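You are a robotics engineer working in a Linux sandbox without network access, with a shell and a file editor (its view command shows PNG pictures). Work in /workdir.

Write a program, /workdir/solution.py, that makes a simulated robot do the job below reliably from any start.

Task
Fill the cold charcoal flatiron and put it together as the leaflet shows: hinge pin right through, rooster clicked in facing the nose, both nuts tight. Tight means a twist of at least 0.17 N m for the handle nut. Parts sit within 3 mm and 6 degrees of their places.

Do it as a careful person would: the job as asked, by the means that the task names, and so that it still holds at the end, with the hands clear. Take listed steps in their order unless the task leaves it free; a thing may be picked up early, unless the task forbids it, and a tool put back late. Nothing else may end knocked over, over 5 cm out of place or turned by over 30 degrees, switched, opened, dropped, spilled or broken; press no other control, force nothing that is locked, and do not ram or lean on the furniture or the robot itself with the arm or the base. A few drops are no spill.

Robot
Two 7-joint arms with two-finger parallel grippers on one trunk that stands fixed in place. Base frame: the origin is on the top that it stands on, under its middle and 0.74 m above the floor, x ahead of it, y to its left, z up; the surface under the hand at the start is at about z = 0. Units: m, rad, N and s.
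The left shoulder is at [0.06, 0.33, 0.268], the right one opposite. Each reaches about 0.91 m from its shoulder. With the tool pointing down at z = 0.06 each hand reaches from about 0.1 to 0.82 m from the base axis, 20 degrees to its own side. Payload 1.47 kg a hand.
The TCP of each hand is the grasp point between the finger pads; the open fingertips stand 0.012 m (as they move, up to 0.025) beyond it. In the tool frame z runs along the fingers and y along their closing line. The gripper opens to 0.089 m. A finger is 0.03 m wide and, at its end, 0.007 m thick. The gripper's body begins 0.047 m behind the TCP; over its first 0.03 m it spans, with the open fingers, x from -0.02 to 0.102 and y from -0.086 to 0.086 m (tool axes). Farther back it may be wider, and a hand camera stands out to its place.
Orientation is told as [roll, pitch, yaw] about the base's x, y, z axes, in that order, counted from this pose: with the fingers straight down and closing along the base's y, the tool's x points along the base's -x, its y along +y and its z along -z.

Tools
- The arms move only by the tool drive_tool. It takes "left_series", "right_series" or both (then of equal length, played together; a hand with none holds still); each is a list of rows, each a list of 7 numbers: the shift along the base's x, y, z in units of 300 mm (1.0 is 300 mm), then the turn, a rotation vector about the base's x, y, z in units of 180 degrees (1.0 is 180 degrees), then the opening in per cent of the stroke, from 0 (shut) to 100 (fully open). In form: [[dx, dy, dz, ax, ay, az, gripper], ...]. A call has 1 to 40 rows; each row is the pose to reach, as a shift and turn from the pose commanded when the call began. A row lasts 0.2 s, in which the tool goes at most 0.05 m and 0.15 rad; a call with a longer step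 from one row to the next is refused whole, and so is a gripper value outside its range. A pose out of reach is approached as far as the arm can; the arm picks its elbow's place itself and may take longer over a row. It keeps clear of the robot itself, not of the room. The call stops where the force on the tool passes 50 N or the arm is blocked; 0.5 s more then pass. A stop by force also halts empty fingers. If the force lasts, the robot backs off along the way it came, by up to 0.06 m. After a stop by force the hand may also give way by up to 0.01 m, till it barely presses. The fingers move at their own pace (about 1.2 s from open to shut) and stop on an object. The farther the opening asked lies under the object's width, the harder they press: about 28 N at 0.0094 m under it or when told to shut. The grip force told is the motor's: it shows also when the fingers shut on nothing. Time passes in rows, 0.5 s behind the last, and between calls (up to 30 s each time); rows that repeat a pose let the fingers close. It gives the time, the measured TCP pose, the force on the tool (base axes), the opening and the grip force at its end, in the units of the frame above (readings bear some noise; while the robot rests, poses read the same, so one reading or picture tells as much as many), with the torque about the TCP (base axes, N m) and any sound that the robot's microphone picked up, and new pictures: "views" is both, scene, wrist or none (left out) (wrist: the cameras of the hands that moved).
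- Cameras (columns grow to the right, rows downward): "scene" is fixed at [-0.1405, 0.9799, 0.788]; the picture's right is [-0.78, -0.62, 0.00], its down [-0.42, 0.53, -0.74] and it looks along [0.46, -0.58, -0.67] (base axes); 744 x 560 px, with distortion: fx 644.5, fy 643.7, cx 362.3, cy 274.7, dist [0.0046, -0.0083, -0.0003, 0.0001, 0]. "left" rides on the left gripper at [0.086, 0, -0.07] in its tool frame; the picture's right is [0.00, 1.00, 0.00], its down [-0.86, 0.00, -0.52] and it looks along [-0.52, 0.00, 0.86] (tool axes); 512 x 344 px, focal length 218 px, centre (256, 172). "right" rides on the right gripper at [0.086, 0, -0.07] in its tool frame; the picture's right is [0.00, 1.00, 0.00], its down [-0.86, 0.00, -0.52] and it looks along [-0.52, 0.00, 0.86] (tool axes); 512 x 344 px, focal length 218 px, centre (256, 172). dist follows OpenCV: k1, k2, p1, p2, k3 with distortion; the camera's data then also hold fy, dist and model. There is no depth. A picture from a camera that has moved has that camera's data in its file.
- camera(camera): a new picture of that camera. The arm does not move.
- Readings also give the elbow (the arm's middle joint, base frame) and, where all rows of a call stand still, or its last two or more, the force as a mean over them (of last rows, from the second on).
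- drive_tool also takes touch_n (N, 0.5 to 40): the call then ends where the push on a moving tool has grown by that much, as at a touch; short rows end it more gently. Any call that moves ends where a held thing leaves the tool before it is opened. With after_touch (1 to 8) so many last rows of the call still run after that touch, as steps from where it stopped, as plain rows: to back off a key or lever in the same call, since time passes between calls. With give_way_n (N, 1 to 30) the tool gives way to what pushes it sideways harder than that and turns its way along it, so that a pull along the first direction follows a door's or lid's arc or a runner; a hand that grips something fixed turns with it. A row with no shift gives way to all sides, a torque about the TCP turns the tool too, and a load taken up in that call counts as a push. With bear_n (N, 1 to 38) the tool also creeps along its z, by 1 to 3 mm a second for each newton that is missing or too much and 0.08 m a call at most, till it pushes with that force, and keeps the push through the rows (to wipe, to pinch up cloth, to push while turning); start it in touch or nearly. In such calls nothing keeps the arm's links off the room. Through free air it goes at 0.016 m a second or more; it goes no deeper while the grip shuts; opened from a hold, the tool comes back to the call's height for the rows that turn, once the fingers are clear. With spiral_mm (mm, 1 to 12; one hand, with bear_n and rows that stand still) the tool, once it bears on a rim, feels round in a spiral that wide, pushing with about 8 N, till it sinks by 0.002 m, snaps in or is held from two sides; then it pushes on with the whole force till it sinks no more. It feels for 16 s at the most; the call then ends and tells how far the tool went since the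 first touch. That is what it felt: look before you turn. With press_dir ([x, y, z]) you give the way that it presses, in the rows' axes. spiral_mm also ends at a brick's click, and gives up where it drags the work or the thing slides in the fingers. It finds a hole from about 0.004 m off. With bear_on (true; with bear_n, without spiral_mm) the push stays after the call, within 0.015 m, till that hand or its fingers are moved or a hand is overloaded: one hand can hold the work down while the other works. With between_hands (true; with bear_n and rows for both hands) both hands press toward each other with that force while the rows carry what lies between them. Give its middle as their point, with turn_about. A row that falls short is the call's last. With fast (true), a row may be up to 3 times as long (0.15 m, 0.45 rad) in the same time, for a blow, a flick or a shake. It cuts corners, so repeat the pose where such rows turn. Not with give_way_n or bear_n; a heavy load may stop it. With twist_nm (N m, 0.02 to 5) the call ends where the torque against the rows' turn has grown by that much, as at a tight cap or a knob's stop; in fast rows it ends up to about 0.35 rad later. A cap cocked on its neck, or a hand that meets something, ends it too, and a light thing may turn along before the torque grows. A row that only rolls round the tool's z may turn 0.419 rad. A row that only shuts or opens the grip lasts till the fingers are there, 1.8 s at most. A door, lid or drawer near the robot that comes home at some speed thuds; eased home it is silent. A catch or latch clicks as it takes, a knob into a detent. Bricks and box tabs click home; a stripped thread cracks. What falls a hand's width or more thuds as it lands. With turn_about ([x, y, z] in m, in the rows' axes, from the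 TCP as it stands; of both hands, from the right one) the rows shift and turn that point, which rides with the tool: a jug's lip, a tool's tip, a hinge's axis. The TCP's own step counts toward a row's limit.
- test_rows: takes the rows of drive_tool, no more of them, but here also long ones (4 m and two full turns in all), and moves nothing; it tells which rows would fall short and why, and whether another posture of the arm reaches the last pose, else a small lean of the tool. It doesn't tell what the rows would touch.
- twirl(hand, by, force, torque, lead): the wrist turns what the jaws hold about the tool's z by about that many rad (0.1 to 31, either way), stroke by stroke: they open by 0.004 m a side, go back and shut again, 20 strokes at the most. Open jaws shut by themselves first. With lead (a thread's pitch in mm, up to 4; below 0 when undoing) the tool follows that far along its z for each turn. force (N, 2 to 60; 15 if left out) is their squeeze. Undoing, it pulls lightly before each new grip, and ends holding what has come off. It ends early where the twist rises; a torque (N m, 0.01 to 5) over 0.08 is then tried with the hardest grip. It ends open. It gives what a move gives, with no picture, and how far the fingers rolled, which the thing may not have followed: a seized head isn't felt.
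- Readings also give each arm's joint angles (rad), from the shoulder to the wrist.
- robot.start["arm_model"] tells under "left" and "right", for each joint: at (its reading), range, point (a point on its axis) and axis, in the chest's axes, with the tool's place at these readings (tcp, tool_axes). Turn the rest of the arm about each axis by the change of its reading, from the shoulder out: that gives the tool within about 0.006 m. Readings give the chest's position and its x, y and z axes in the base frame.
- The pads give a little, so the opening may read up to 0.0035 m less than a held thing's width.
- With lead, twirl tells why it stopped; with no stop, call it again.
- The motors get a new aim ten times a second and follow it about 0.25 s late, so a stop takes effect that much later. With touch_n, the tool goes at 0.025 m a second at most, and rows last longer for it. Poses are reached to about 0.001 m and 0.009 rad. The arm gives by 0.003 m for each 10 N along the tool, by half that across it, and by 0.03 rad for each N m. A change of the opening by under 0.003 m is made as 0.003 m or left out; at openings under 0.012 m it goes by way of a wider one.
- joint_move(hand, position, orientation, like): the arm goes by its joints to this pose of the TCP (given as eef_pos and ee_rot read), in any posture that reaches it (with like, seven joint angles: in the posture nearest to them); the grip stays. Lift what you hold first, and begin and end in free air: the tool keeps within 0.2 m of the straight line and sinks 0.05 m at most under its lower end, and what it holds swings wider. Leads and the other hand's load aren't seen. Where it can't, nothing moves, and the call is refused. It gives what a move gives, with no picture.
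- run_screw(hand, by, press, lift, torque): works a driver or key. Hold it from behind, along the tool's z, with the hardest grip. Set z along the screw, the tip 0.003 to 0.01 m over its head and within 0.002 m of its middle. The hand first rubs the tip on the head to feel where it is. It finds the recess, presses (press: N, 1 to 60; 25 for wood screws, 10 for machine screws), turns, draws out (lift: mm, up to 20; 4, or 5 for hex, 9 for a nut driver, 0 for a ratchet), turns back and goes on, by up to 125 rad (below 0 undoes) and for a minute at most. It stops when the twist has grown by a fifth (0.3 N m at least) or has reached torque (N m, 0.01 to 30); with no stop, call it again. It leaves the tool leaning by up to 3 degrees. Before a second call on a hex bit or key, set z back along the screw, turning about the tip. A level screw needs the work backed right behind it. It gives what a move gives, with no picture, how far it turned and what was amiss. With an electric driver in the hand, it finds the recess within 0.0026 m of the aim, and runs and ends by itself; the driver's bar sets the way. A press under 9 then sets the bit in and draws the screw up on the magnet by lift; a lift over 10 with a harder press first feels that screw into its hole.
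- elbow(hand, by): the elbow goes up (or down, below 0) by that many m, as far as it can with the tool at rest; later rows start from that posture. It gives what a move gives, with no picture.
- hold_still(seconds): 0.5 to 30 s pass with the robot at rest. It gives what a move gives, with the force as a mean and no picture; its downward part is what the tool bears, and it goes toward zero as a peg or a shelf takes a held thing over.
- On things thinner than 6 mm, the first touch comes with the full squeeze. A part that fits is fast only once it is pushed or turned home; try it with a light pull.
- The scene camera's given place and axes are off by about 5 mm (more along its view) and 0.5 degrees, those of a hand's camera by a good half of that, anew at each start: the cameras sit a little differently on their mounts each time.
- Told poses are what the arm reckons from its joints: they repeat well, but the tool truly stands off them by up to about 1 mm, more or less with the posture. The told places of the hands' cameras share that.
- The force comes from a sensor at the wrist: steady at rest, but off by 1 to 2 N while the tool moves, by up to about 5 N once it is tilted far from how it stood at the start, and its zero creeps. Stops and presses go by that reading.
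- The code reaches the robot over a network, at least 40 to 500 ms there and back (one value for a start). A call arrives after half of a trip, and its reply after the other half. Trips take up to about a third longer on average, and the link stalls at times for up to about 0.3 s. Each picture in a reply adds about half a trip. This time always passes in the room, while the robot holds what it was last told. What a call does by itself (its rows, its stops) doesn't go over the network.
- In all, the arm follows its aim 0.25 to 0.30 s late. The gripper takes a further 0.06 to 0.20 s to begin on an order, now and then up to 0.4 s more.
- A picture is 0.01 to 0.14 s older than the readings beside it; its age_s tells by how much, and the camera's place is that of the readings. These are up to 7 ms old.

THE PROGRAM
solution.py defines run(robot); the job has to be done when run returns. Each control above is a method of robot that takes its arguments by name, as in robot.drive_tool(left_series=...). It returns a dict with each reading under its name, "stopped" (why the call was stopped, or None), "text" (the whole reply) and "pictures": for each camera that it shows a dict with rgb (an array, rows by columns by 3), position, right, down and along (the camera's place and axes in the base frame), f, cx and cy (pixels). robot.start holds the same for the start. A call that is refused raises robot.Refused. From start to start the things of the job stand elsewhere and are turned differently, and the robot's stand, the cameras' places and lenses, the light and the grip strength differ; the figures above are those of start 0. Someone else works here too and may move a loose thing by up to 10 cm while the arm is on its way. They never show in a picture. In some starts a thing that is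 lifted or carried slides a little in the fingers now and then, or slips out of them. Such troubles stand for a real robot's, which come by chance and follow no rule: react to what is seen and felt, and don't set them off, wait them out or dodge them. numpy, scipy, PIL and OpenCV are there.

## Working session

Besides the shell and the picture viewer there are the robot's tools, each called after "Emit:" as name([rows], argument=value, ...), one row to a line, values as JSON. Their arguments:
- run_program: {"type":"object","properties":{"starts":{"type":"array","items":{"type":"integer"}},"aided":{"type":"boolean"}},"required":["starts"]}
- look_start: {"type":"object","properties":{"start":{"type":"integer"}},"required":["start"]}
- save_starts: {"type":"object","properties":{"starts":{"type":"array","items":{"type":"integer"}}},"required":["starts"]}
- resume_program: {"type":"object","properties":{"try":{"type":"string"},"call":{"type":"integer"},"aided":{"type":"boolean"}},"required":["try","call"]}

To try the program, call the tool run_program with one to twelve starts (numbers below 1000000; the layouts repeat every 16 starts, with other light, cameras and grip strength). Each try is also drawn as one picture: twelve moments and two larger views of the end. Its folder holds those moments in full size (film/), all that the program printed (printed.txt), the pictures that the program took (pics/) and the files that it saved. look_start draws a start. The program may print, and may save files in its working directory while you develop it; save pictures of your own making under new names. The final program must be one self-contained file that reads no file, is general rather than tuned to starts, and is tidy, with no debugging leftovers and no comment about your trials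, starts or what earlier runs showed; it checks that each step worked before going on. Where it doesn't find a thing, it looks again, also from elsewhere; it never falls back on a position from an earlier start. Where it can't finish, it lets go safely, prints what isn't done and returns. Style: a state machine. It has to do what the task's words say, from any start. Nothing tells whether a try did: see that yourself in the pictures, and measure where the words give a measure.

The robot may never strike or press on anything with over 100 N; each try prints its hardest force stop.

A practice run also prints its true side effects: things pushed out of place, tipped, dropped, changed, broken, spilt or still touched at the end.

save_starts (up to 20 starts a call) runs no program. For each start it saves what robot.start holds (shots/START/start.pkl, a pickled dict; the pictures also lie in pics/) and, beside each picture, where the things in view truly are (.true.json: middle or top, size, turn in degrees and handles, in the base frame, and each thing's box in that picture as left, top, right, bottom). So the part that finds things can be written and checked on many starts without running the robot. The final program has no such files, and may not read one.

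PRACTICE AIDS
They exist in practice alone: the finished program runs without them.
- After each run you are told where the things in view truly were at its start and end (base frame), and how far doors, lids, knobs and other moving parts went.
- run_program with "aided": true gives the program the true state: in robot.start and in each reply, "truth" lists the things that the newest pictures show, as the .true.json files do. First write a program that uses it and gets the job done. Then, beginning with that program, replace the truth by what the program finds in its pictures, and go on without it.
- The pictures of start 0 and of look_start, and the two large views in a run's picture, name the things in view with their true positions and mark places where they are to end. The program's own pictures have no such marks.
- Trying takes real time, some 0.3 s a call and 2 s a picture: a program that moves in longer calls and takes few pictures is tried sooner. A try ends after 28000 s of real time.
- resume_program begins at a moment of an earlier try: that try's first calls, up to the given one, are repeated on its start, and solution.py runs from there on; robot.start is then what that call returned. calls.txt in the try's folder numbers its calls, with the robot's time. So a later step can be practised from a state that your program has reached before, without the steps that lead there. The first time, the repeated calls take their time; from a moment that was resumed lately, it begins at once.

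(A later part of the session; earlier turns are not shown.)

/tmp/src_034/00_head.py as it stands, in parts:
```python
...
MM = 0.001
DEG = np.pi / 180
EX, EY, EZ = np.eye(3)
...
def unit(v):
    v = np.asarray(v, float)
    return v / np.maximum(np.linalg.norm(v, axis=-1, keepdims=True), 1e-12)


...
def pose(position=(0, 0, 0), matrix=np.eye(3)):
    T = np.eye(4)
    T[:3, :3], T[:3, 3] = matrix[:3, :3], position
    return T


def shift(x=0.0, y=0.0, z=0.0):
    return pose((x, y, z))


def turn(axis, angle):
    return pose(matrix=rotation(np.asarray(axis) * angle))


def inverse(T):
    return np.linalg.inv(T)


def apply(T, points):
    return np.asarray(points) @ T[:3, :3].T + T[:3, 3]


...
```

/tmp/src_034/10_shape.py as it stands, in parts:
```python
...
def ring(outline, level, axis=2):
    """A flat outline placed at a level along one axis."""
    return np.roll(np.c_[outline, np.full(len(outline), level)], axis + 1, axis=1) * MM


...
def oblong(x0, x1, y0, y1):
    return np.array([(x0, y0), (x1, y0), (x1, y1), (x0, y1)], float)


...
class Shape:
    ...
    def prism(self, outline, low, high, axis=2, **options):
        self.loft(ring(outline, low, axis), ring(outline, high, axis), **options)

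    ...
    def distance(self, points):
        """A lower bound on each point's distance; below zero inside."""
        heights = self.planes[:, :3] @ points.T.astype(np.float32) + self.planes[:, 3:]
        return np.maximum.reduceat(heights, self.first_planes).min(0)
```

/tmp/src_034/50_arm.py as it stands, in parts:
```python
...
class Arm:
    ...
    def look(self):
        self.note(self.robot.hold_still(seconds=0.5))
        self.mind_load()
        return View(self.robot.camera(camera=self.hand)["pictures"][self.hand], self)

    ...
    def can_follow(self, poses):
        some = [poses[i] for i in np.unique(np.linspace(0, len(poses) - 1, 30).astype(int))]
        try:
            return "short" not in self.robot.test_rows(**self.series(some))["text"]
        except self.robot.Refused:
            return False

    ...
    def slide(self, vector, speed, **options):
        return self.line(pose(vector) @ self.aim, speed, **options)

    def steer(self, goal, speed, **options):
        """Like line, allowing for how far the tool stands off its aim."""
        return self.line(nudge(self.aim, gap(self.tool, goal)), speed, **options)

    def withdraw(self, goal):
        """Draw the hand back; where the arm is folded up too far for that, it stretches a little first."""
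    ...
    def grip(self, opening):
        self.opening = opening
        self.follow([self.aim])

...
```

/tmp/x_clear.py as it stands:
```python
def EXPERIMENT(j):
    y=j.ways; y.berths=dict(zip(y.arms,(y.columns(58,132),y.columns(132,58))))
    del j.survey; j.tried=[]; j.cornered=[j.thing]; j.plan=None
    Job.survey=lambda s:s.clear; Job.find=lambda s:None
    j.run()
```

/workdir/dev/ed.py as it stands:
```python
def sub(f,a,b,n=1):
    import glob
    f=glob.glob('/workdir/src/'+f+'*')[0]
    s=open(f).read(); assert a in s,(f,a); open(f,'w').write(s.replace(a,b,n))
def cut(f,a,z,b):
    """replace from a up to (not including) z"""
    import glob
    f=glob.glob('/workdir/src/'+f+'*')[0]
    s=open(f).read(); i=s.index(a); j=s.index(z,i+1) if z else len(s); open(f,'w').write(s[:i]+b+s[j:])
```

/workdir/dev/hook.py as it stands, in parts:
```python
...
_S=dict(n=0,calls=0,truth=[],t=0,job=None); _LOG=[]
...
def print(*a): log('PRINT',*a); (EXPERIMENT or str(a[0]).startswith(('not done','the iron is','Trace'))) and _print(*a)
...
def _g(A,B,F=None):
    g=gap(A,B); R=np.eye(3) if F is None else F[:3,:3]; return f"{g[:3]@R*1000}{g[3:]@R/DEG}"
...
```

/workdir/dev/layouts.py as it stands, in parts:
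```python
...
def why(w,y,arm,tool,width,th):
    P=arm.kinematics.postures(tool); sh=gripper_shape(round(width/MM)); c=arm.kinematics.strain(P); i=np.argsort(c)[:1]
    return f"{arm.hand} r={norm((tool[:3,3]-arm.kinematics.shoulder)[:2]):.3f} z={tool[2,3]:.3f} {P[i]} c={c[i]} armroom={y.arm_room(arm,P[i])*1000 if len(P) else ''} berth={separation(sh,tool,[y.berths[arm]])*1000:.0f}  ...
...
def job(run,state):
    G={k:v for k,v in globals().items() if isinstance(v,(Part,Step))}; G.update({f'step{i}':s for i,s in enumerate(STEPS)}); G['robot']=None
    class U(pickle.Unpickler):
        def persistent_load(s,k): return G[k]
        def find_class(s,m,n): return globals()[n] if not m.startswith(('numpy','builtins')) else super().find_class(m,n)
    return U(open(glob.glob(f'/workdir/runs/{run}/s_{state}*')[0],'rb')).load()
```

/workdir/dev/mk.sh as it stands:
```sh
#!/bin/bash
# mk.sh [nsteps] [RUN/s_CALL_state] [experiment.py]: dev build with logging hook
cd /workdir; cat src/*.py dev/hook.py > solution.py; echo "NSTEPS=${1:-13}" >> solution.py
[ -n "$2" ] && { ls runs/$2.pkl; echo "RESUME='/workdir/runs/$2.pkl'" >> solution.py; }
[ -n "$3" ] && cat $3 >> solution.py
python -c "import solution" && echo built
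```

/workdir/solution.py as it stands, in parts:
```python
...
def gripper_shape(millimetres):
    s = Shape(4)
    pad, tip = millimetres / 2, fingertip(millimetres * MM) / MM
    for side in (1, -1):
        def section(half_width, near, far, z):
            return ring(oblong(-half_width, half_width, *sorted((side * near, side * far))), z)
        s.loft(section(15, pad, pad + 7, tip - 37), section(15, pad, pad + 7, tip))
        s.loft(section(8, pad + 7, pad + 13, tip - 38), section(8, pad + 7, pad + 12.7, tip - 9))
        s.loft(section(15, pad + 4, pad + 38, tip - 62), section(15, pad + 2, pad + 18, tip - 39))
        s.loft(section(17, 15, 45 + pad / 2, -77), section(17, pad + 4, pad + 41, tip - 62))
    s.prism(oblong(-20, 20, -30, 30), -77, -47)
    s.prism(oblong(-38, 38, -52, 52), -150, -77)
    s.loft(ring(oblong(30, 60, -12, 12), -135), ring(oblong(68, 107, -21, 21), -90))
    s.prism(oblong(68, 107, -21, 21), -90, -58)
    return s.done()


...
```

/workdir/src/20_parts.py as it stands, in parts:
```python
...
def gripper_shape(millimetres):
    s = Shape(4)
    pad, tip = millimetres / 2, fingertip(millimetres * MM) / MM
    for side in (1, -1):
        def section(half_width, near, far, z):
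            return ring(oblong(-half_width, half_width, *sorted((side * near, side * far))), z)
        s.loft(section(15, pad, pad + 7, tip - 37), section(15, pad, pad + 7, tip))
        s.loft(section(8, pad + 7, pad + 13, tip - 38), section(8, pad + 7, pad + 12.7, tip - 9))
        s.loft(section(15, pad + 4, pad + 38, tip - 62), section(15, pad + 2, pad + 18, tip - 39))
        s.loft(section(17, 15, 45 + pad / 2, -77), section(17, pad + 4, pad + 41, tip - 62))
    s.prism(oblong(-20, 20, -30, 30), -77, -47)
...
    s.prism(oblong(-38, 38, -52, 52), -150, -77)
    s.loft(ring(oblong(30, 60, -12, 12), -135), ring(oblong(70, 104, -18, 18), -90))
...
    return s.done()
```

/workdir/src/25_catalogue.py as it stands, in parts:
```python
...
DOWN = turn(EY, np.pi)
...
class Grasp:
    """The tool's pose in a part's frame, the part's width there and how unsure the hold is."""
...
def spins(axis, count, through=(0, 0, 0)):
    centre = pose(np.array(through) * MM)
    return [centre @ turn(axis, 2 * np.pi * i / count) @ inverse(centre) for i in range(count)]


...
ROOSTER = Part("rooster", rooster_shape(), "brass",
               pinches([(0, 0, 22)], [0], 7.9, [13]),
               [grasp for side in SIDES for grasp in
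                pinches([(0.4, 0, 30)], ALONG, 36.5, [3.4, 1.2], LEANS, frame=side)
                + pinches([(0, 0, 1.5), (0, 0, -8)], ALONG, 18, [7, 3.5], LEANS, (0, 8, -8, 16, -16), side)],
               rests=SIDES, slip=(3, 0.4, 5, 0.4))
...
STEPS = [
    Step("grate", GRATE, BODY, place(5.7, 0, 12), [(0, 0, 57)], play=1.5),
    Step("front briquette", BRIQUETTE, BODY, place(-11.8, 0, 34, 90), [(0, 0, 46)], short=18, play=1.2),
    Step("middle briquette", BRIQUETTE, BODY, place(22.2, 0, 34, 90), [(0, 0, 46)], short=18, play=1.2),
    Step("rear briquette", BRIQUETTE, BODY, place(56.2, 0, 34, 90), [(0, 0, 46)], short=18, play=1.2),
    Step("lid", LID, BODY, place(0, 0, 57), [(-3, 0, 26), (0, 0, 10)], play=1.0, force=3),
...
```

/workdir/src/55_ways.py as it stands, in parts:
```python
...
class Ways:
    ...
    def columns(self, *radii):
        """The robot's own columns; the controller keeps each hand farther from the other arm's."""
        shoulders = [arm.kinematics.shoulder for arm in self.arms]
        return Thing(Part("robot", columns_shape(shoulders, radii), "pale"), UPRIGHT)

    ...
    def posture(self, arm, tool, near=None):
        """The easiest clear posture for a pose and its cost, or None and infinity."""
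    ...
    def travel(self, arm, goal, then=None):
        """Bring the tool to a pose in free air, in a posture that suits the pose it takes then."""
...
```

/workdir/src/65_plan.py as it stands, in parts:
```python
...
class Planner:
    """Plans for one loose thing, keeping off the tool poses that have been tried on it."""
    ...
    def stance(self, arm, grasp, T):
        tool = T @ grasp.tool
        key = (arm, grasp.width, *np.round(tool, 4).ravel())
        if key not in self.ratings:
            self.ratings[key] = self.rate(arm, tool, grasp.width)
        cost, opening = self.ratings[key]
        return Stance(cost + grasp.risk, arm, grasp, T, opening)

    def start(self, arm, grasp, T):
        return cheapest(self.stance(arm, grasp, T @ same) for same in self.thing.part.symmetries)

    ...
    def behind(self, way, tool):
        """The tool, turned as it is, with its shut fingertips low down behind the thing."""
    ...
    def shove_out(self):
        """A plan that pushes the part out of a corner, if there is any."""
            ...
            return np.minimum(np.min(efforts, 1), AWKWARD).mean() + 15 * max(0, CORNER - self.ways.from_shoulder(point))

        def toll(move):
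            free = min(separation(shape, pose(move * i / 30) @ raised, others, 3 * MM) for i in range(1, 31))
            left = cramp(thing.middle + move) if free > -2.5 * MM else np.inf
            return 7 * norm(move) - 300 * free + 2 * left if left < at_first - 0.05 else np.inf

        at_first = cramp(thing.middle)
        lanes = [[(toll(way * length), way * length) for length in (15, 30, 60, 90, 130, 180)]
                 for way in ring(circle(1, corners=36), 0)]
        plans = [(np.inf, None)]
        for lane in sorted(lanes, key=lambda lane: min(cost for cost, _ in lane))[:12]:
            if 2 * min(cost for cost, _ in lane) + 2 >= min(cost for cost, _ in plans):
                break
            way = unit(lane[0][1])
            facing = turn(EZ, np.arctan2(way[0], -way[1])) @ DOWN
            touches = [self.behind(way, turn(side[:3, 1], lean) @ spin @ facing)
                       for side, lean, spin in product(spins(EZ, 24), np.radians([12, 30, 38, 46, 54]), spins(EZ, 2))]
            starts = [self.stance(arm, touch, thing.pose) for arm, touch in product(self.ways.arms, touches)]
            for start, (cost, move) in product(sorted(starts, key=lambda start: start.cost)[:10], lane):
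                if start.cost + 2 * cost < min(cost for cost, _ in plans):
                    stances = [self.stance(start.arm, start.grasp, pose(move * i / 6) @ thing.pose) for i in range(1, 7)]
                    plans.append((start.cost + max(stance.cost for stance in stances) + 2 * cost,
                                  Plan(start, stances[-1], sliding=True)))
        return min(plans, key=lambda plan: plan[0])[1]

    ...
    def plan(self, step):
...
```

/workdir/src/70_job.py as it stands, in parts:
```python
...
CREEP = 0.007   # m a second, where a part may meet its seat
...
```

```bash
cd /workdir; python - <<'EOF'
exec(open('dev/ed.py').read())
sub('20',"ring(oblong(68, 107, -21, 21), -90))","ring(oblong(70, 104, -18, 18), -90))")
sub('20',"s.prism(oblong(68, 107, -21, 21), -90, -58)","s.prism(oblong(70, 104, -18, 18), -90, -63)")
sub('20',"    s.prism(oblong(-20, 20, -30, 30), -77, -47)\n","    s.prism(oblong(-20, 20, -30, 30), -77, -47)\n    s.prism(oblong(15, 30, -43, 43), -77, -46)\n")
EOF
cat > /tmp/t2.py <<'EOF'
exec(open('/workdir/dev/layouts.py').read())
for a0 in [('037_start54','84_drag')]:
 j=job(*a0); w,y=j.world,j.ways; thing=j.thing; arm=y.arms[0]
 y.berths=dict(zip(y.arms,(y.columns(58,132),y.columns(132,58))))
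 P=Planner(w,y,thing,[]); self=P
 for a,sk in product((260,270),(-20,-10,0,10)):
  way=turn(EZ,a*DEG)[:3,0]; facing = turn(EZ, np.arctan2(way[0], -way[1])+sk*DEG) @ DOWN
  for si,lean in product(np.r_[np.arange(60,120,5),np.arange(235,300,5)],[38,44,50,56,62]):
    g=P.behind(way,turn(turn(EZ,si*DEG)[:3,1],lean*DEG)@turn(EZ,np.pi)@facing); T=thing.pose@g.tool
    if P.stance(arm,g,thing.pose).cost<99:
        cs=[P.stance(arm,g,pose(way*L*MM)@thing.pose).cost for L in (0,5,10,15,20,30,45,60,90,130)]
        print('  ',a,sk,si,lean,np.round(cs,1))
EOF
python /tmp/t2.py
```

```text
   260 -10 85 44 [6.6 inf inf inf inf inf inf inf inf inf]
   260 -10 85 50 [5.8 inf inf inf inf inf inf inf inf inf]
   260 -10 90 44 [5.5 inf inf inf inf inf inf inf inf inf]
   260 -10 90 50 [2.9 4.3 inf inf inf inf inf inf inf inf]
   260 -10 90 56 [5.2 7.4 8.9 inf inf inf inf inf inf inf]
   260 0 85 38 [6.3 7.  8.4 inf inf inf inf inf inf inf]
   260 0 85 44 [3.6 5.7 7.7 8.5 9.  inf inf inf inf inf]
   260 0 90 38 [5.2 5.7 inf inf inf inf inf inf inf inf]
   260 0 90 44 [4.1 5.  5.5 6.  6.2 inf inf inf inf inf]
   260 0 90 50 [2.3 2.3 3.  4.2 5.4 inf inf inf inf inf]
   260 0 95 44 [5.1 inf inf inf inf inf inf inf inf inf]
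   260 0 95 50 [2.2 3.  inf inf inf inf inf inf inf inf]
   260 0 100 56 [ 5. inf inf inf inf inf inf inf inf inf]
   260 0 250 44 [3.9 4.1 inf inf inf inf inf 1.5 1.5 1.6]
   260 0 255 38 [5.9 4.9 3.8 5.2 inf inf inf inf 1.  1.3]
   260 0 255 44 [5.1 6.3 inf inf inf inf inf inf 1.3 1.3]
   260 0 260 38 [7.2 6.1 5.3 inf inf inf inf inf 1.1 1. ]
   260 10 90 38 [5.1 5.1 inf inf inf inf inf inf inf inf]
   260 10 95 44 [5.1 5.1 5.  5.2 5.2 inf inf inf inf inf]
   260 10 100 44 [4.8 inf inf inf inf inf inf inf inf inf]
   260 10 100 50 [4.7 5.1 inf inf inf inf inf inf inf inf]
   260 10 250 50 [2.6 2.4 2.3 2.9 inf inf inf 4.1 2.1 2. ]
   260 10 250 56 [6.8 inf inf inf inf inf inf 2.8 2.7 2.5]
   260 10 255 38 [8.4 6.2 5.2 4.2 3.5 2.4 inf 2.2 1.2 1.5]
   260 10 255 44 [6.7 4.7 3.2 2.1 1.9 inf inf 2.5 1.5 1.5]
   260 10 255 50 [5.4 3.9 3.1 inf inf inf inf 4.5 2.  1.9]
   270 -20 80 38 [6.3 9.  inf inf inf inf inf inf inf inf]
   270 -20 80 44 [3.4 6.4 inf inf inf inf inf inf inf inf]
   270 -20 80 50 [3.7 6.  inf inf inf inf inf inf inf inf]
   270 -20 85 50 [2.2 3.1 5.4 inf inf inf inf inf inf inf]
   270 -10 80 38 [4.7 6.2 7.7 9.3 inf inf inf inf inf inf]
   270 -10 85 38 [5.  5.1 5.2 7.3 inf inf inf inf inf inf]
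   270 -10 85 44 [3.5 4.1 4.9 6.2 7.1 inf inf inf inf inf]
   270 -10 90 44 [4.8 5.  inf inf inf inf inf inf inf inf]
   270 -10 90 50 [2.3 2.3 3.8 4.1 4.6 inf inf inf inf inf]
   270 -10 255 38 [5.9 4.9 4.2 5.  5.7 inf inf inf 1.  1. ]
   270 -10 255 44 [3.9 6.4 inf inf inf inf inf inf 1.7 1.7]
   270 -10 260 38 [4.4 3.8 5.1 inf inf inf inf inf 0.9 1.5]
   270 -10 260 44 [5.7 7.  inf inf inf inf inf inf 1.2 1.2]
   270 -10 265 38 [5.1 4.7 7.2 inf inf inf inf inf 1.  2. ]
   270 0 90 38 [4.9 6.  inf inf inf inf inf inf inf inf]
   270 0 95 44 [5.1 5.  inf inf inf inf inf inf inf inf]
   270 0 260 44 [5.5 4.2 3.2 2.5 2.  inf inf inf 1.7 1.7]
   270 0 260 50 [4.1 3.5 5.7 inf inf inf inf inf 1.9 1.8]
```

```bash
cd /workdir; python - <<'EOF'
exec(open('dev/ed.py').read())
sub('65',"product(spins(EZ, 24), np.radians([12, 30, 38, 46, 54]), spins(EZ, 2))]","product(spins(EZ, 36), np.radians([12, 30, 38, 44, 50]), spins(EZ, 2))]")
sub('65',"for length in (15, 30, 60, 90, 130, 180)]","for length in (12, 20, 35, 60, 90, 130, 180)]")
EOF
cat > /tmp/t.py <<'EOF'
exec(open('/workdir/dev/layouts.py').read()); __name__='__main__'
def one(a):
    j=job(*a); w,y=j.world,j.ways; thing=j.thing; arm=y.arms[0]
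    y.berths=dict(zip(y.arms,(y.columns(58,132),y.columns(132,58)))); o=[a[0]]; tried=[]
    for i in range(6):
        t0=time.time(); p=Planner(w,y,thing,tried).plan(next(s for s in STEPS if s.part is thing.part))
        if not p or not p.start.arm: o.append('   none'); break
        T=p.start.pose@p.start.grasp.tool; tried.append(T); mv=(p.end.pose-thing.pose)[:3,3]
        o.append(f"   slide {p.sliding} {p.start.cost:.1f} {p.end.cost:.1f} z {T[:3,2].round(2)} move {(mv[:2]*1000).round()} {time.time()-t0:.0f}s")
        if not p.sliding: break
        thing.pose=pose(mv-unit(mv)*4*MM)@thing.pose
    return '\n'.join(o)
import multiprocessing as mp
for o in mp.Pool(2).imap(one,[('037_start54','84_drag'),('037_start38','72_drag'),('035_start38','80_drag'),('034_start22','96_drag'),('034_start25','100_drag'),('035_start41','100_drag')]): print(o)
EOF
python /tmp/t.py
```

```text
037_start54
   slide True 2.3 5.4 z [-0.   -0.77 -0.64] move [ -3. -20.] 30s
   slide True 3.5 2.2 z [ 0.11  0.61 -0.79] move [  0. -12.] 28s
   slide True 1.2 0.9 z [ 0.    0.62 -0.79] move [  -0. -180.] 13s
   slide False 0.1 0.0 z [-0.01 -0.06 -1.  ] move [172. 163.] 7s
037_start38
   slide True 4.1 6.7 z [-0.   -0.69 -0.72] move [ -3. -20.] 30s
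   slide True 3.8 2.2 z [ 0.11  0.61 -0.79] move [  0. -12.] 28s
   slide True 1.2 0.9 z [ 0.    0.62 -0.79] move [  -0. -180.] 13s
   slide False 0.1 0.0 z [-0.01 -0.06 -1.  ] move [172. 164.] 7s
035_start38
   slide True 2.4 5.6 z [-0.   -0.77 -0.64] move [ -3. -20.] 29s
   slide True 3.8 2.2 z [ 0.11  0.61 -0.79] move [  0. -12.] 30s
   slide True 1.2 0.9 z [ 0.    0.62 -0.79] move [  -0. -180.] 14s
   slide False 0.1 0.0 z [-0.   -0.04 -1.  ] move [108.  52.] 7s
034_start22
   slide True 2.5 5.5 z [-0.   -0.77 -0.64] move [ -3. -20.] 28s
   slide True 3.6 2.2 z [ 0.11  0.61 -0.79] move [  0. -12.] 31s
   slide True 1.2 0.9 z [ 0.    0.62 -0.79] move [  -0. -180.] 14s
   slide False 0.2 0.1 z [-0.03 -0.05 -1.  ] move [175. -69.] 8s
034_start25
   slide False 1.8 0.6 z [-0.5  -0.02 -0.87] move [201. 210.] 3s
035_start41
   slide False 1.8 0.6 z [-0.5  -0.02 -0.87] move [200. 210.] 2s
```

```bash
cd /workdir; dev/mk.sh 13 037_start54/s_84_drag /tmp/x_clear.py
```

```text
runs/037_start54/s_84_drag.pkl
built
```

Emit:
resume_program(try="037_start54", call=84, aided=true)

```text
start 54: the program ran to its end; ended at 737 s after 181 calls; force stops 0; side effects: none; picture: runs/048_start54/film.png
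truly, at the start (base frame, m): fire grate middle [0.21, 0.502, 0.027], turned 42.0 degrees; charcoal briquette middle [0.381, 0.629, 0.021], turned 57.0 degrees; charcoal briquette middle [0.252, 0.655, 0.021], turned -105.0 degrees; charcoal briquette middle [0.415, 0.482, 0.021], turned -35.0 degrees; flatiron lid middle [0.218, -0.026, 0.061], turned -102.0 degrees; hinge pin middle [0.372, 0.145, 0.026], turned -90.0 degrees; heat shield middle [0.409, 0.268, 0.015], turned 85.0 degrees; wooden handle middle [0.541, 0.008, 0.011], turned -163.0 degrees; rooster latch middle [0.161, 0.289, 0.017], turned 50.0 degrees; handle nut middle [0.415, 0.067, 0.016], turned -108.0 degrees; handle nut middle [0.402, 0.012, 0.016], turned -80.0 degrees; charcoal flatiron leaflet middle [0.577, 0.382, 0.133], turned -90.0 degrees; charcoal flatiron work board middle [0.292, 0.3, 0.017], turned -90.0 degrees; flatiron body middle [0.242, 0.299, 0.05], turned -90.0 degrees
truly, at the end (base frame, m): fire grate middle [0.21, 0.502, 0.027], turned 42.0 degrees; charcoal briquette middle [0.381, 0.629, 0.021], turned 57.0 degrees; charcoal briquette middle [0.252, 0.655, 0.021], turned -105.0 degrees; charcoal briquette middle [0.415, 0.482, 0.021], turned -35.0 degrees; flatiron lid middle [0.218, -0.026, 0.061], turned -102.0 degrees; hinge pin middle [0.372, 0.145, 0.026], turned -90.0 degrees; heat shield middle [0.409, 0.268, 0.015], turned 85.0 degrees; wooden handle middle [0.541, 0.008, 0.011], turned -163.0 degrees; rooster latch middle [0.153, 0.266, 0.013], turned 53.0 degrees; handle nut middle [0.415, 0.067, 0.016], turned -108.0 degrees; handle nut middle [0.402, 0.012, 0.016], turned -80.0 degrees; flatiron body middle [0.242, 0.299, 0.05], turned -90.0 degrees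; charcoal flatiron work board middle [0.292, 0.3, 0.017], turned -90.0 degrees; charcoal flatiron leaflet middle [0.577, 0.382, 0.133], turned -90.0 degrees
shove: the arm has no room to slide the rooster
shove: the arm has no room to slide the rooster
```

```bash
cd /workdir; dev/L 048_start54 0 999 | grep -v "in_place\|PRINT" | head -50
```

```text
84 plan left None DRAG 2.3+5.4 open 6,6 lean 50 [149.3 275.3 18 ]
94 v2 inspect rooster True 0.49 [160.6 288.9 16.8] TRUE d=[-0.4 -0.1 -0.2] yaw 50/50 tilt 96/98
94 plan left None DRAG 3.3+4.8 open 6,6 lean 50 [149.4 275.3 17.8]
94 SHOVE grate 
95 shut to 0.0
101 rows short short by 0.006 m and 0.0 rad; no clear posture reaches the last pose from here; it does with the tool turned by [-0.157, 0.14, -0.157] rad about the base a
101 TROUBLE shove the arm has no room to slide the rooster [0.49, 0.49]
113 v5 inspect rooster True 0.49 [160.6 289 16.7] TRUE d=[-0.4 0 -0.3] yaw 50/50 tilt 96/98
113 plan left None DRAG 3.9+5.5 open 6,6 lean 50 [149.3 275.4 17.7]
113 SHOVE grate 
114 shut to 0.0
120 rows short short by 0.009 m and 0.0 rad; no clear posture reaches the last pose from here; it does with the tool turned by [-0.157, 0.14, -0.157] rad about the base a
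120 TROUBLE shove the arm has no room to slide the rooster [0.49, 0.49]
132 v8 inspect rooster True 0.49 [160.9 288.8 16.5] TRUE d=[-0.1 -0.2 -0.5] yaw 50/50 tilt 95/98
132 plan left None DRAG 4.7+6.0 open 6,6 lean 50 [153.1 282.9 17.4]
132 SHOVE grate 
133 shut to 0.0
152 drive_tool left hand OOR: row 3 (row 3: the arm would meet the robot's body; short by 0.012 m and 0.0 rad) F [-0.1, -0.6, 0.2] z 0.1975 w 0.0888 [0.539, -1.475, -0.05
155 drive_tool left hand OOR: row 4 (row 4: the arm would meet the robot's body; short by 0.011 m and 0.0 rad) F [0.1, -0.6, 0.2] z 0.1967 w 0.0888 [0.627, -1.473, -0.084
158 drive_tool left hand OOR: row 6 (row 6: the arm would meet the robot's body; short by 0.01 m and 0.0 rad) F [-0.3, -0.7, -0.1] z 0.1968 w 0.0888 [0.504, -1.485, -0.02
159 rows short dy; short by 0.004 m and 0.0 rad; no clear posture reaches the last pose from here; it does with the tool turned by [-0.14, 0.227, 0.0] rad about the base 
160 rows short ody; short by 0.01 m and 0.0 rad; no clear posture reaches the last pose from here; it does with the tool turned by [-0.14, 0.227, 0.0] rad about the base 
161 rows short dy; short by 0.009 m and 0.0 rad; no clear posture reaches the last pose from here; it does with the tool turned by [-0.14, 0.227, 0.0] rad about the base 
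162 rows short ody; short by 0.01 m and 0.0 rad; no clear posture reaches the last pose from here; it does with the tool turned by [-0.14, 0.227, 0.0] rad about the base 
162 TROUBLE travel no clear way for the arm [0.44, 0.44]
167 v11 inspect rooster True 0.49 [160.4 286.4 16.6] TRUE d=[ 0.4 -0.6 -0.4] yaw 50/50 tilt 97/98
167 plan left None DRAG 5.1+2.9 open 6,6 lean 38 [152.6 272.5 17.7]
167 SHOVE grate 
168 shut to 0.0
176 touch F [-0.4, -0.5, -0.1] z 0.0382 w 0.0
187 drive_tool left hand OOR: row 3 (row 3: the arm would meet the robot's body; short by 0.01 m and 0.0 rad) F [-0.3, -0.6, 0.0] z 0.1974 w 0.0888 [0.609, -1.478, -0.075
190 drive_tool left hand OOR: row 4 (row 4: the arm would meet the robot's body; short by 0.009 m and 0.0 rad) F [-0.1, -0.4, 0.6] z 0.1967 w 0.0888 [0.656, -1.478, -0.08
193 drive_tool left hand OOR: row 6 (row 6: the arm would meet the robot's body; short by 0.009 m and 0.0 rad) F [0.0, -0.7, 0.6] z 0.1967 w 0.0888 [0.56, -1.484, -0.042,
194 rows short y; short by 0.005 m and 0.0 rad; no clear posture reaches the last pose from here; it does with the tool turned by [-0.122, 0.227, 0.0] rad about the base 
195 rows short dy; short by 0.01 m and 0.0 rad; no clear posture reaches the last pose from here; it does with the tool turned by [-0.122, 0.227, 0.0] rad about the base 
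196 rows short y; short by 0.009 m and 0.0 rad; no clear posture reaches the last pose from here; it does with the tool turned by [-0.122, 0.227, 0.0] rad about the base 
197 rows short dy; short by 0.01 m and 0.0 rad; no clear posture reaches the last pose from here; it does with the tool turned by [-0.122, 0.227, 0.0] rad about the base 
197 TROUBLE travel no clear way for the arm [0.45, 0.46]
202 v14 inspect rooster True 0.49 [158.3 276.4 16.4] TRUE d=[ 0.3 -0.6 -0.6] yaw 52/51 tilt 96/97
202 plan left None DRAG 2.0+2.4 open 3,3 lean 44 [150.4 270.3 17.4]
202 SHOVE grate 
203 shut to 0.0
224 v17 inspect rooster False 0.13 [159.7 264 16.9] TRUE d=[ 3.7 -12 0.9] yaw 46/54 tilt 97/96
243 v22 inspect rooster True 0.45 [156.3 275.7 16.4] TRUE d=[ 0.3 -0.3 0.4] yaw 54/54 tilt 97/96
243 plan left None DRAG 5.5+3.9 open 6,6 lean 30 [148.2 261.3 17.6]
243 SHOVE grate 
244 shut to 0.0
265 v25 inspect rooster True 0.47 [152.7 265.9 12.7] TRUE d=[-0.3 -0.1 -0.3] yaw 52/53 tilt 89/90
```

```bash
cd /workdir; cat > /tmp/t.py <<'EOF'
exec(open('/workdir/dev/layouts.py').read()); __name__='__main__'
def one(a):
    j=job('037_start54','84_drag'); w,y=j.world,j.ways; thing=j.thing; arm=y.arms[0]
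    y.berths=dict(zip(y.arms,(y.columns(58,132),y.columns(132,58)))); o=[str(a)]
    w.iron[0].pose=shift(a[0]*MM,a[1]*MM)@w.iron[0].pose
    P=Planner(w,y,thing,[])
    S=sorted((P.start(arm,g,thing.pose) for g in ROOSTER.spare_holds),key=lambda s:s.cost)
    for s in S[:3]:
        T=s.pose@s.grasp.tool; o.append(f"   grasp {s.cost:.1f} w {s.grasp.width} z {T[:3,2].round(2)}"+(why(w,y,arm,T,s.opening,thing) if s.cost<99 else ''))
    p=P.shove_out()
    if p:
        T=p.start.pose@p.start.grasp.tool; o.append(f"   slide {p.start.cost:.1f} {p.end.cost:.1f} z {T[:3,2].round(2)} move {((p.end.pose-thing.pose)[:2,3]*1000).round()} "+why(w,y,arm,T,0,thing))
    return '\n'.join(o)
import multiprocessing as mp
for o in mp.Pool(2).imap(one,[(15,0),(30,0),(45,0),(80,0)]): print(o)
EOF
python /tmp/t.py
```

```text
(15, 0)
   grasp inf w 0.0365 z [ 0.22 -0.12  0.97]
   grasp inf w 0.0365 z [0.02 0.05 1.  ]
   grasp inf w 0.0365 z [ 0.4  -0.28  0.87]
   slide 1.6 2.0 z [-0.    0.69 -0.72] move [  0. -12.] left r=0.108 z=0.035 [[ 1.11 -0.23 -0.14  3.05 -0.49  1.06  1.4 ]] c=[0.33] armroom=[14.36] berth=15 [('board', 3.0)] low 12.8
(30, 0)
   grasp inf w 0.0365 z [ 0.22 -0.12  0.97]
   grasp inf w 0.0365 z [0.02 0.05 1.  ]
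   grasp inf w 0.0365 z [ 0.4  -0.28  0.87]
   slide 2.0 1.4 z [-0.21  0.58 -0.79] move [  23. -128.] left r=0.104 z=0.038 [[ 0.86 -0.32 -0.13  3.06 -0.38  1.05 -1.92]] c=[0.3] armroom=[29.47] berth=5 [('board', 3.8), ('body', 3.4)] low 12.8
(45, 0)
   grasp inf w 0.0365 z [ 0.22 -0.12  0.97]
   grasp inf w 0.0365 z [0.02 0.05 1.  ]
   grasp inf w 0.0365 z [ 0.4  -0.28  0.87]
   slide 1.5 2.3 z [-0.31  0.53 -0.79] move [  31. -177.] left r=0.106 z=0.039 [[ 0.81 -0.28 -0.18  3.02 -0.33  1.06 -2.05]] c=[0.18] armroom=[30.82] berth=9 [('board', 3.8)] low 12.8
(80, 0)
   grasp 1.2 w 0.0365 z [-0.39  0.27 -0.88]left r=0.128 z=0.040 [[ 0.12 -0.37  0.45  3.    0.13  0.97  2.84]] c=[0.67] armroom=[48.06] berth=6 [('board', 3.3)] low 12.3
   grasp 2.2 w 0.0365 z [-0.39  0.27 -0.88]left r=0.127 z=0.042 [[ 0.14 -0.38  0.43  3.01  0.13  0.99  2.84]] c=[0.65] armroom=[50.21] berth=4 [] low 14.5
   grasp 4.8 w 0.0365 z [-0.52  0.39 -0.76]left r=0.132 z=0.042 [[-0.51 -0.17  1.1   2.83  0.09  1.1   2.88]] c=[2.68] armroom=[28.82] berth=25 [('body', 2.0)] low 14.1
   slide 1.5 2.3 z [-0.31  0.53 -0.79] move [  31. -177.] left r=0.106 z=0.039 [[ 0.81 -0.28 -0.18  3.02 -0.33  1.06 -2.05]] c=[0.18] armroom=[30.81] berth=9 [('board', 3.8)] low 12.8
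```

```bash
cd /workdir; cat > /tmp/t2.py <<'EOF'
exec(open('/workdir/dev/layouts.py').read())
j=job('037_start54','84_drag'); w,y=j.world,j.ways; thing=j.thing; arm=y.arms[0]; shape=thing.part.shape
y.berths=dict(zip(y.arms,(y.columns(58,132),y.columns(132,58))))
P=Planner(w,y,thing,[])
for pt in [(0,15),(-6,18),(-7,24),(-9,31)]:
  top=apply(thing.pose,np.array([pt[0],3.5,pt[1]])*MM); print(pt,(top*1000).round()); out=[]
  for si,lean,sp in product(np.arange(0,360,5),[18,30,38,44,50,56,62],(0,180)):
    tool = turn(EZ,si*DEG) @ turn(EY, lean*DEG) @ turn(EZ,sp*DEG) @ DOWN
    corners = apply(tool, gripper_shape(0).corners); tip = corners[corners[:, 2] < corners[:, 2].min() + MM].mean(0)
    g=Grasp(inverse(thing.pose) @ pose(top - tip) @ tool, 0)
    if P.stance(arm,g,thing.pose).cost<6: out.append((P.stance(arm,g,thing.pose).cost,si,lean,sp,g))
  for c,si,lean,sp,g in sorted(out,key=lambda o:o[0])[:5]:
    print('  ',si,lean,sp,np.round([P.stance(arm,g,pose(-EY*L*MM)@thing.pose).cost for L in (0,5,10,20,30,45,60,90,130,180)],1))
EOF
python /tmp/t2.py
```

```text
(0, 15) [165. 285.  20.]
   250 62 0 [3.8 3.7 3.6 3.5 3.4 3.2 3.1 inf inf inf]
   250 56 0 [4.2 4.3 4.5 4.2 3.8 3.3 3.  2.6 inf 2.1]
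   255 62 0 [5.1 4.8 4.5 3.8 3.3 3.2 3.  2.9 2.7 inf]
(-6, 18) [163. 279.  20.]
   250 50 0 [2.9 3.  3.2 3.4 3.7 3.7 3.7 2.5 inf 1.7]
   250 62 0 [3.7 3.6 3.5 3.4 3.3 3.2 3.  inf inf inf]
   245 62 0 [3.8 3.7 3.7 3.5 3.4 3.2 3.1 inf inf inf]
   255 62 0 [3.9 3.6 3.4 3.3 3.2 3.1 3.  2.9 2.7 inf]
   245 56 0 [4.  4.1 4.1 4.3 3.9 3.4 3.  inf inf 2.7]
(-7, 24) [167. 274.  19.]
   250 44 0 [2.6 2.4 2.2 1.7 1.8 1.9 2.3 3.1 1.7 1.3]
   245 50 0 [2.7 2.8 3.  3.1 3.5 5.1 3.4 2.8 inf 1.6]
   250 50 0 [3.6 3.7 3.5 3.7 3.7 4.3 3.2 2.3 1.8 1.6]
   250 62 0 [3.6 3.5 3.5 3.3 3.2 3.1 3.  inf 2.7 inf]
   250 38 180 [3.7 2.5 2.  1.1 1.1 1.  0.9 0.9 1.2 0.9]
(-9, 31) [171. 268.  19.]
   240 44 0 [1.7 2.2 1.6 1.5 1.6 1.6 1.7 1.7 inf inf]
   245 44 0 [1.8 1.8 1.6 1.6 1.7 1.8 1.9 3.  inf 1.3]
   240 50 0 [2.6 2.7 2.8 2.9 3.1 4.3 2.9 2.8 inf inf]
   235 50 0 [2.8 2.6 2.6 2.7 2.8 2.9 3.1 2.2 inf inf]
   245 38 180 [3.  2.2 1.8 1.2 1.2 1.3 1.  1.  1.6 0.9]
```

```bash
cd /workdir; cat > /tmp/x.py <<'EOF'
def EXPERIMENT(j):
    del j.survey
    y=j.ways; y.berths=dict(zip(y.arms,(y.columns(58,132),y.columns(132,58))))
    thing=j.thing; arm=j.ways.arms[0]; shape=thing.part.shape
    def truth():
        arm.look(); t=[t for t in _S['truth'] if t['name']=='rooster latch']
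        return (np.array(t[0]['centre']),t[0]['yaw']) if t else (thing.middle,None)
    for pt,side,lean,sp,L in [((-7,24),250,44,0,10),((-6,18),250,50,0,10),((-9,31),245,38,180,20),((-7,24),250,38,180,40),((0,15),250,38,180,40)]:
        top=apply(thing.pose,np.array([pt[0],3.5,pt[1]])*MM)
        tool = turn(EZ,side*DEG) @ turn(EY, lean*DEG) @ turn(EZ,sp*DEG) @ DOWN
        corners = apply(tool, gripper_shape(0).corners)
        tool=pose(top-corners[corners[:, 2] < corners[:, 2].min() + MM].mean(0))@tool
        arm.grip(0)
        try: j.ways.travel(arm, tool @ shift(z=-0.04), tool)
        except Trouble as e: print(side,lean,sp,e); continue
        a,ya=truth()
        ok=arm.can_follow([tool])
        if arm.steer(shift(z=6 * MM) @ tool, 0.018, touch_n=3): arm.slide(-12 * MM * EZ, CREEP, touch_n=2)
        arm.slide(-2*MM*EZ,.01); print(pt,side,lean,sp,'reach',ok,'pressed at',_g(tool,arm.tool),arm.force,arm.posture)
        arm.slide(-L*MM*EY,0.01,touch_n=12)
        print('   ',_g(tool,arm.tool),arm.force,arm.reply['stopped'])
        arm.slide(8*MM*EZ,.04); arm.withdraw(arm.aim@shift(z=-.03))
        b,yb=truth(); print('   moved',(b-a)*1000,ya,yb)
        thing.pose=pose(b)@turn(EZ,((yb or 0)-(ya or 0))*DEG)@pose(-a)@thing.pose
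EOF
dev/mk.sh 13 037_start54/s_84_drag /tmp/x.py
```

```text
runs/037_start54/s_84_drag.pkl
built
```

Emit:
resume_program(try="037_start54", call=84, aided=true)

```text
start 54: the program ran to its end; ended at 292 s after 74 calls; force stops 0; side effects: none; picture: runs/049_start54/film.png
truly, at the start (base frame, m): fire grate middle [0.21, 0.502, 0.027], turned 42.0 degrees; charcoal briquette middle [0.381, 0.629, 0.021], turned 57.0 degrees; charcoal briquette middle [0.252, 0.655, 0.021], turned -105.0 degrees; charcoal briquette middle [0.415, 0.482, 0.021], turned -35.0 degrees; flatiron lid middle [0.218, -0.026, 0.061], turned -102.0 degrees; hinge pin middle [0.372, 0.145, 0.026], turned -90.0 degrees; heat shield middle [0.409, 0.268, 0.015], turned 85.0 degrees; wooden handle middle [0.541, 0.008, 0.011], turned -163.0 degrees; rooster latch middle [0.161, 0.289, 0.017], turned 50.0 degrees; handle nut middle [0.415, 0.067, 0.016], turned -108.0 degrees; handle nut middle [0.402, 0.012, 0.016], turned -80.0 degrees; charcoal flatiron leaflet middle [0.577, 0.382, 0.133], turned -90.0 degrees; charcoal flatiron work board middle [0.292, 0.3, 0.017], turned -90.0 degrees; flatiron body middle [0.242, 0.299, 0.05], turned -90.0 degrees
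truly, at the end (base frame, m): fire grate middle [0.211, 0.502, 0.027], turned 42.0 degrees; charcoal briquette middle [0.381, 0.629, 0.021], turned 57.0 degrees; charcoal briquette middle [0.252, 0.655, 0.021], turned -105.0 degrees; charcoal briquette middle [0.415, 0.482, 0.021], turned -35.0 degrees; flatiron lid middle [0.218, -0.026, 0.061], turned -102.0 degrees; hinge pin middle [0.372, 0.145, 0.026], turned -90.0 degrees; heat shield middle [0.409, 0.268, 0.015], turned 85.0 degrees; wooden handle middle [0.541, 0.008, 0.011], turned -163.0 degrees; rooster latch middle [0.163, 0.29, 0.017], turned 50.0 degrees; handle nut middle [0.415, 0.067, 0.016], turned -108.0 degrees; handle nut middle [0.402, 0.012, 0.016], turned -80.0 degrees; flatiron body middle [0.242, 0.299, 0.05], turned -90.0 degrees; charcoal flatiron work board middle [0.292, 0.3, 0.017], turned -90.0 degrees; charcoal flatiron leaflet middle [0.577, 0.382, 0.133], turned -90.0 degrees
(-7, 24) 250 44 0 reach True pressed at [-0.3 -0.2  1.9][-0.7 -0.5  0.1] [1.3 0.3 6.5] [ 1.2 -0.3  0.1  3.  -0.4  1.1  2.9]
    [-0.4 -0.9  1.8][-0.7 -0.8  0.3] [-0.6  2.4  5.7] stopped in row 5 (left hand): the force on the tool changed by as much as was asked; the commanded pose now lies on the row's line, as far along as the tool got
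   moved [0. 0. 0.] 50.0 50.0
(-6, 18) 250 50 0 reach True pressed at [-0.3 -0.2  0.2][-0.1  0.   0.1] [-4.1  0.   8.1] [ 1.1 -0.1  0.3  3.  -0.4  1.1  2.9]
    [  0.2 -10.3  -0.8][-0.3 -0.1  0. ] [ 0.3 -0.4  0.4] None
   moved [1. 0. 0.] 50.0 50.0
(-9, 31) 245 38 180 reach True pressed at [-0.4  0.   0. ][-0.4 -0.3  0.1] [0.2 1.1 7.6] [ 1.4 -0.4 -0.2  3.1 -0.6  1.1 -0.3]
    [-0.8 -1.9  0. ][-0.3 -0.2  0.1] [-0.4 -1.4  3. ] stopped in row 4 (left hand): the force on the tool changed by as much as was asked; the commanded pose now lies on the row's line, as far along as the tool got
   moved [0. 1. 0.] 50.0 50.0
(-7, 24) 250 38 180 reach True pressed at [ 0.1 -1.2 -0. ][-0.1 -0.1 -0. ] [-0.8 -0.1  7.4] [ 1.4 -0.4 -0.2  3.1 -0.6  1.1 -0.3]
    [ -0.2 -13.   -0.8][-0.6 -0.5  0.1] [-0.4 -0.4  0.4] stopped in row 10 (left hand): the force on the tool changed by as much as was asked; the commanded pose now lies on the row's line, as far along as the tool got
   moved [1. 0. 0.] 50.0 50.0
(0, 15) 250 38 180 reach False pressed at [-2.7 -7.6 14.5][-0.1 -0.1  0. ] [-0.2 -0.2  0.1] [ 1.6 -0.6 -0.4  3.1 -0.6  1.3 -0.2]
    [ -2.8 -47.8  14.2][-0.1  0.   0.1] [ 0.  -0.4 -0.5] None
   moved [0. 0. 0.] 50.0 50.0
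```

```bash
cd /workdir; grep -n "def prism" -A14 src/10_shape.py; grep -n "def ring" -A5 src/*.py; python - <<'EOF'
exec(open('dev/ed.py').read())
sub('20',"    s.prism(oblong(70, 104, -18, 18), -90, -63)\n","    s.prism([(-90, 70), (-74, 70), (-64, 87), (-64, 95), (-74, 104), (-90, 104)], -18, 18, 1)\n")
EOF
cat > /tmp/t2.py <<'EOF'
exec(open('/workdir/dev/layouts.py').read())
print(gripper_shape(0).solids[-1][:6]*1000)
for a0 in [('037_start54','84_drag')]:
 j=job(*a0); w,y=j.world,j.ways; thing=j.thing; arm=y.arms[0]; body=w.iron[0]; S=gripper_shape(0).skin
 y.berths=dict(zip(y.arms,(y.columns(58,132),y.columns(132,58))))
 P=Planner(w,y,thing,[]); self=P
 for a,sk,si,lean in [(270,0,260,44),(270,0,260,50),(270,-10,255,44),(270,-10,260,38),(270,0,250,44),(270,10,250,44),(270,10,260,44)]:
    way=turn(EZ,a*DEG)[:3,0]; facing = turn(EZ, np.arctan2(way[0], -way[1])+sk*DEG) @ DOWN
    g=P.behind(way,turn(turn(EZ,si*DEG)[:3,1],lean*DEG)@turn(EZ,np.pi)@facing); T0=thing.pose@g.tool
    print(a,sk,si,lean)
    for L in (0,15,30,45,60,75):
        T=pose(way*L*MM)@T0; d=body.part.shape.distance(apply(inverse(body.pose)@T,S)); i=d.argmin(); r=np.hypot(*(apply(T,S)-arm.kinematics.shoulder).T[:2])*1000
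        print('    ',L,f"{d[i]*1000:.1f}",(S[i]*1000).round(),(apply(T,S[i])*1000).round(),f"jaws {r[(S[:,2]>-.076)&(S[:,0]<.03)].min():.0f} all {r.min():.0f} strain {y.posture(arm,T)[1]:.1f}")
EOF
python /tmp/t2.py
```

```text
70:    def prism(self, outline, low, high, axis=2, **options):
71-        self.loft(ring(outline, low, axis), ring(outline, high, axis), **options)
72-
73-    def cone(self, radii, levels, centre=(0, 0), axis=2, **options):
74-        self.loft(*(ring(circle(r, centre), z, axis) for r, z in zip(radii, levels)), **options)
75-
76-    def rounded(self, rings, weight=1.0):
77-        """A smooth body through a stack of rings; only its outline shows."""
78-        up, bands = face_normal(rings[0]), [side_normals(low, high) for low, high in zip(rings, rings[1:])]
79-        for points, below, above in zip(rings, [-up, *bands], [*bands, up]):
80-            self.edges(points, np.roll(points, -1, 0), below, above, True, weight)
81-        for low, high, sides in zip(rings, rings[1:], bands):
82-            self.edges(low, high, np.roll(sides, 1, 0), sides, True, weight)
83-        self.solids.append(np.vstack(rings))
84-
src/10_shape.py:7:def ring(outline, level, axis=2):
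src/10_shape.py-8-    """A flat outline placed at a level along one axis."""
src/10_shape.py-9-    return np.roll(np.c_[outline, np.full(len(outline), level)], axis + 1, axis=1) * MM
src/10_shape.py-10-
src/10_shape.py-11-
src/10_shape.py-12-def circle(radius, centre=(0, 0), corners=20):
[[ 70. -18. -90.]
 [ 70. -18. -74.]
 [ 87. -18. -64.]
 [ 95. -18. -64.]
 [104. -18. -74.]
 [104. -18. -90.]]
270 0 260 44
     0 2.2 [ 38.  38. -77.] [195. 229.  71.] jaws 83 all 64 strain 1.8
     15 3.8 [ 38.  34. -77.] [195. 217.  74.] jaws 87 all 72 strain 0.4
     30 -1.3 [ 70.  18. -76.] [226. 213.  88.] jaws 93 all 83 strain 0.2
     45 -2.7 [ 70.  18. -74.] [226. 199.  86.] jaws 101 all 95 strain 0.1
     60 2.8 [ 95.  12. -64.] [252. 194.  86.] jaws 108 all 107 strain 0.1
     75 6.4 [ 95.   0. -64.] [252. 188.  94.] jaws 117 all 117 strain 0.1
270 0 260 50
     0 2.6 [ 38.  26. -77.] [194. 234.  71.] jaws 83 all 68 strain 0.3
     15 -0.8 [ 70.  18. -88.] [224. 213.  88.] jaws 88 all 78 strain 0.2
     30 -3.7 [ 70.  18. -80.] [225. 205.  83.] jaws 95 all 89 strain 0.2
     45 -3.5 [ 70.   8. -74.] [225. 201.  86.] jaws 102 all 102 strain 0.8
     60 3.5 [ 95.   8. -64.] [251. 192.  83.] jaws 109 all 109 strain 0.9
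     75 7.4 [ 95.  -8. -64.] [250. 187.  95.] jaws 117 all 117 strain 0.3
270 -10 255 44
     0 3.7 [ 89.  18. -90.] [233. 218.  94.] jaws 83 all 64 strain 2.4
     15 2.9 [ 76.  18. -90.] [220. 205.  93.] jaws 89 all 72 strain 0.8
     30 -3.1 [ 79.  18. -69.] [226. 204.  78.] jaws 95 all 82 strain 0.3
     45 3.2 [ 70.   4. -74.] [218. 197.  91.] jaws 103 all 93 strain 0.2
     60 6.4 [ 70.  -4. -74.] [219. 188.  96.] jaws 110 all 105 strain 0.1
     75 9.5 [ 87. -16. -64.] [239. 185.  98.] jaws 118 all 118 strain 0.1
270 -10 260 38
     0 5.1 [ 30.  -6. -46.] [190. 282.  76.] jaws 87 all 69 strain 3.5
     15 0.6 [104.  18. -80.] [256. 215.  88.] jaws 91 all 74 strain 2.4
     30 -3.4 [ 72.  18. -73.] [225. 210.  83.] jaws 97 all 82 strain 0.9
     45 -2.5 [ 70.  12. -74.] [224. 199.  87.] jaws 102 all 92 strain 0.3
     60 2.6 [ 95.  -8. -64.] [252. 201.  92.] jaws 109 all 103 strain 0.2
     75 5.0 [ 95. -12. -64.] [253. 189.  94.] jaws 118 all 115 strain 0.1
270 0 250 44
     0 9.6 [ 30.  43. -46.] [186. 245.  51.] jaws 74 all 52 strain 2.5
     15 10.6 [ 30.  33. -46.] [185. 237.  57.] jaws 80 all 62 strain 1.9
     30 3.6 [ 85.  18. -65.] [233. 216.  94.] jaws 86 all 73 strain 0.4
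     45 3.6 [ 85.  18. -65.] [233. 201.  94.] jaws 94 all 85 strain 0.2
     60 6.5 [ 87.  16. -64.] [234. 188.  95.] jaws 104 all 99 strain 0.2
     75 10.7 [15.  7. 24.] [185. 244.  20.] jaws 115 all 112 strain 0.1
270 10 250 44
     0 1.9 [ 30.  43. -46.] [194. 243.  57.] jaws 72 all 54 strain 2.5
     15 3.8 [ 30.  43. -46.] [194. 228.  57.] jaws 78 all 65 strain 1.2
     30 5.4 [ 30.  43. -46.] [194. 213.  57.] jaws 86 all 78 strain 0.3
     45 7.8 [15.  5. 24.] [187. 272.  24.] jaws 95 all 91 strain 0.2
     60 8.3 [15.  7. 24.] [187. 256.  23.] jaws 106 all 105 strain 0.1
     75 8.5 [15.  7. 24.] [187. 241.  23.] jaws 118 all 118 strain 0.1
270 10 260 44
     0 -2.4 [ 30.  41. -46.] [198. 251.  52.] jaws 78 all 62 strain 1.5
     15 -1.8 [ 30.  43. -46.] [199. 234.  51.] jaws 83 all 72 strain 0.4
     30 0.3 [ 30.  41. -46.] [198. 221.  52.] jaws 90 all 84 strain 0.2
     45 3.5 [ 30.  29. -46.] [196. 214.  59.] jaws 98 all 96 strain 0.1
     60 4.7 [ 93.  18. -64.] [252. 200.  95.] jaws 109 all 109 strain 0.1
     75 7.9 [ 95.  16. -64.] [254. 187.  97.] jaws 119 all 119 strain 0.1
```

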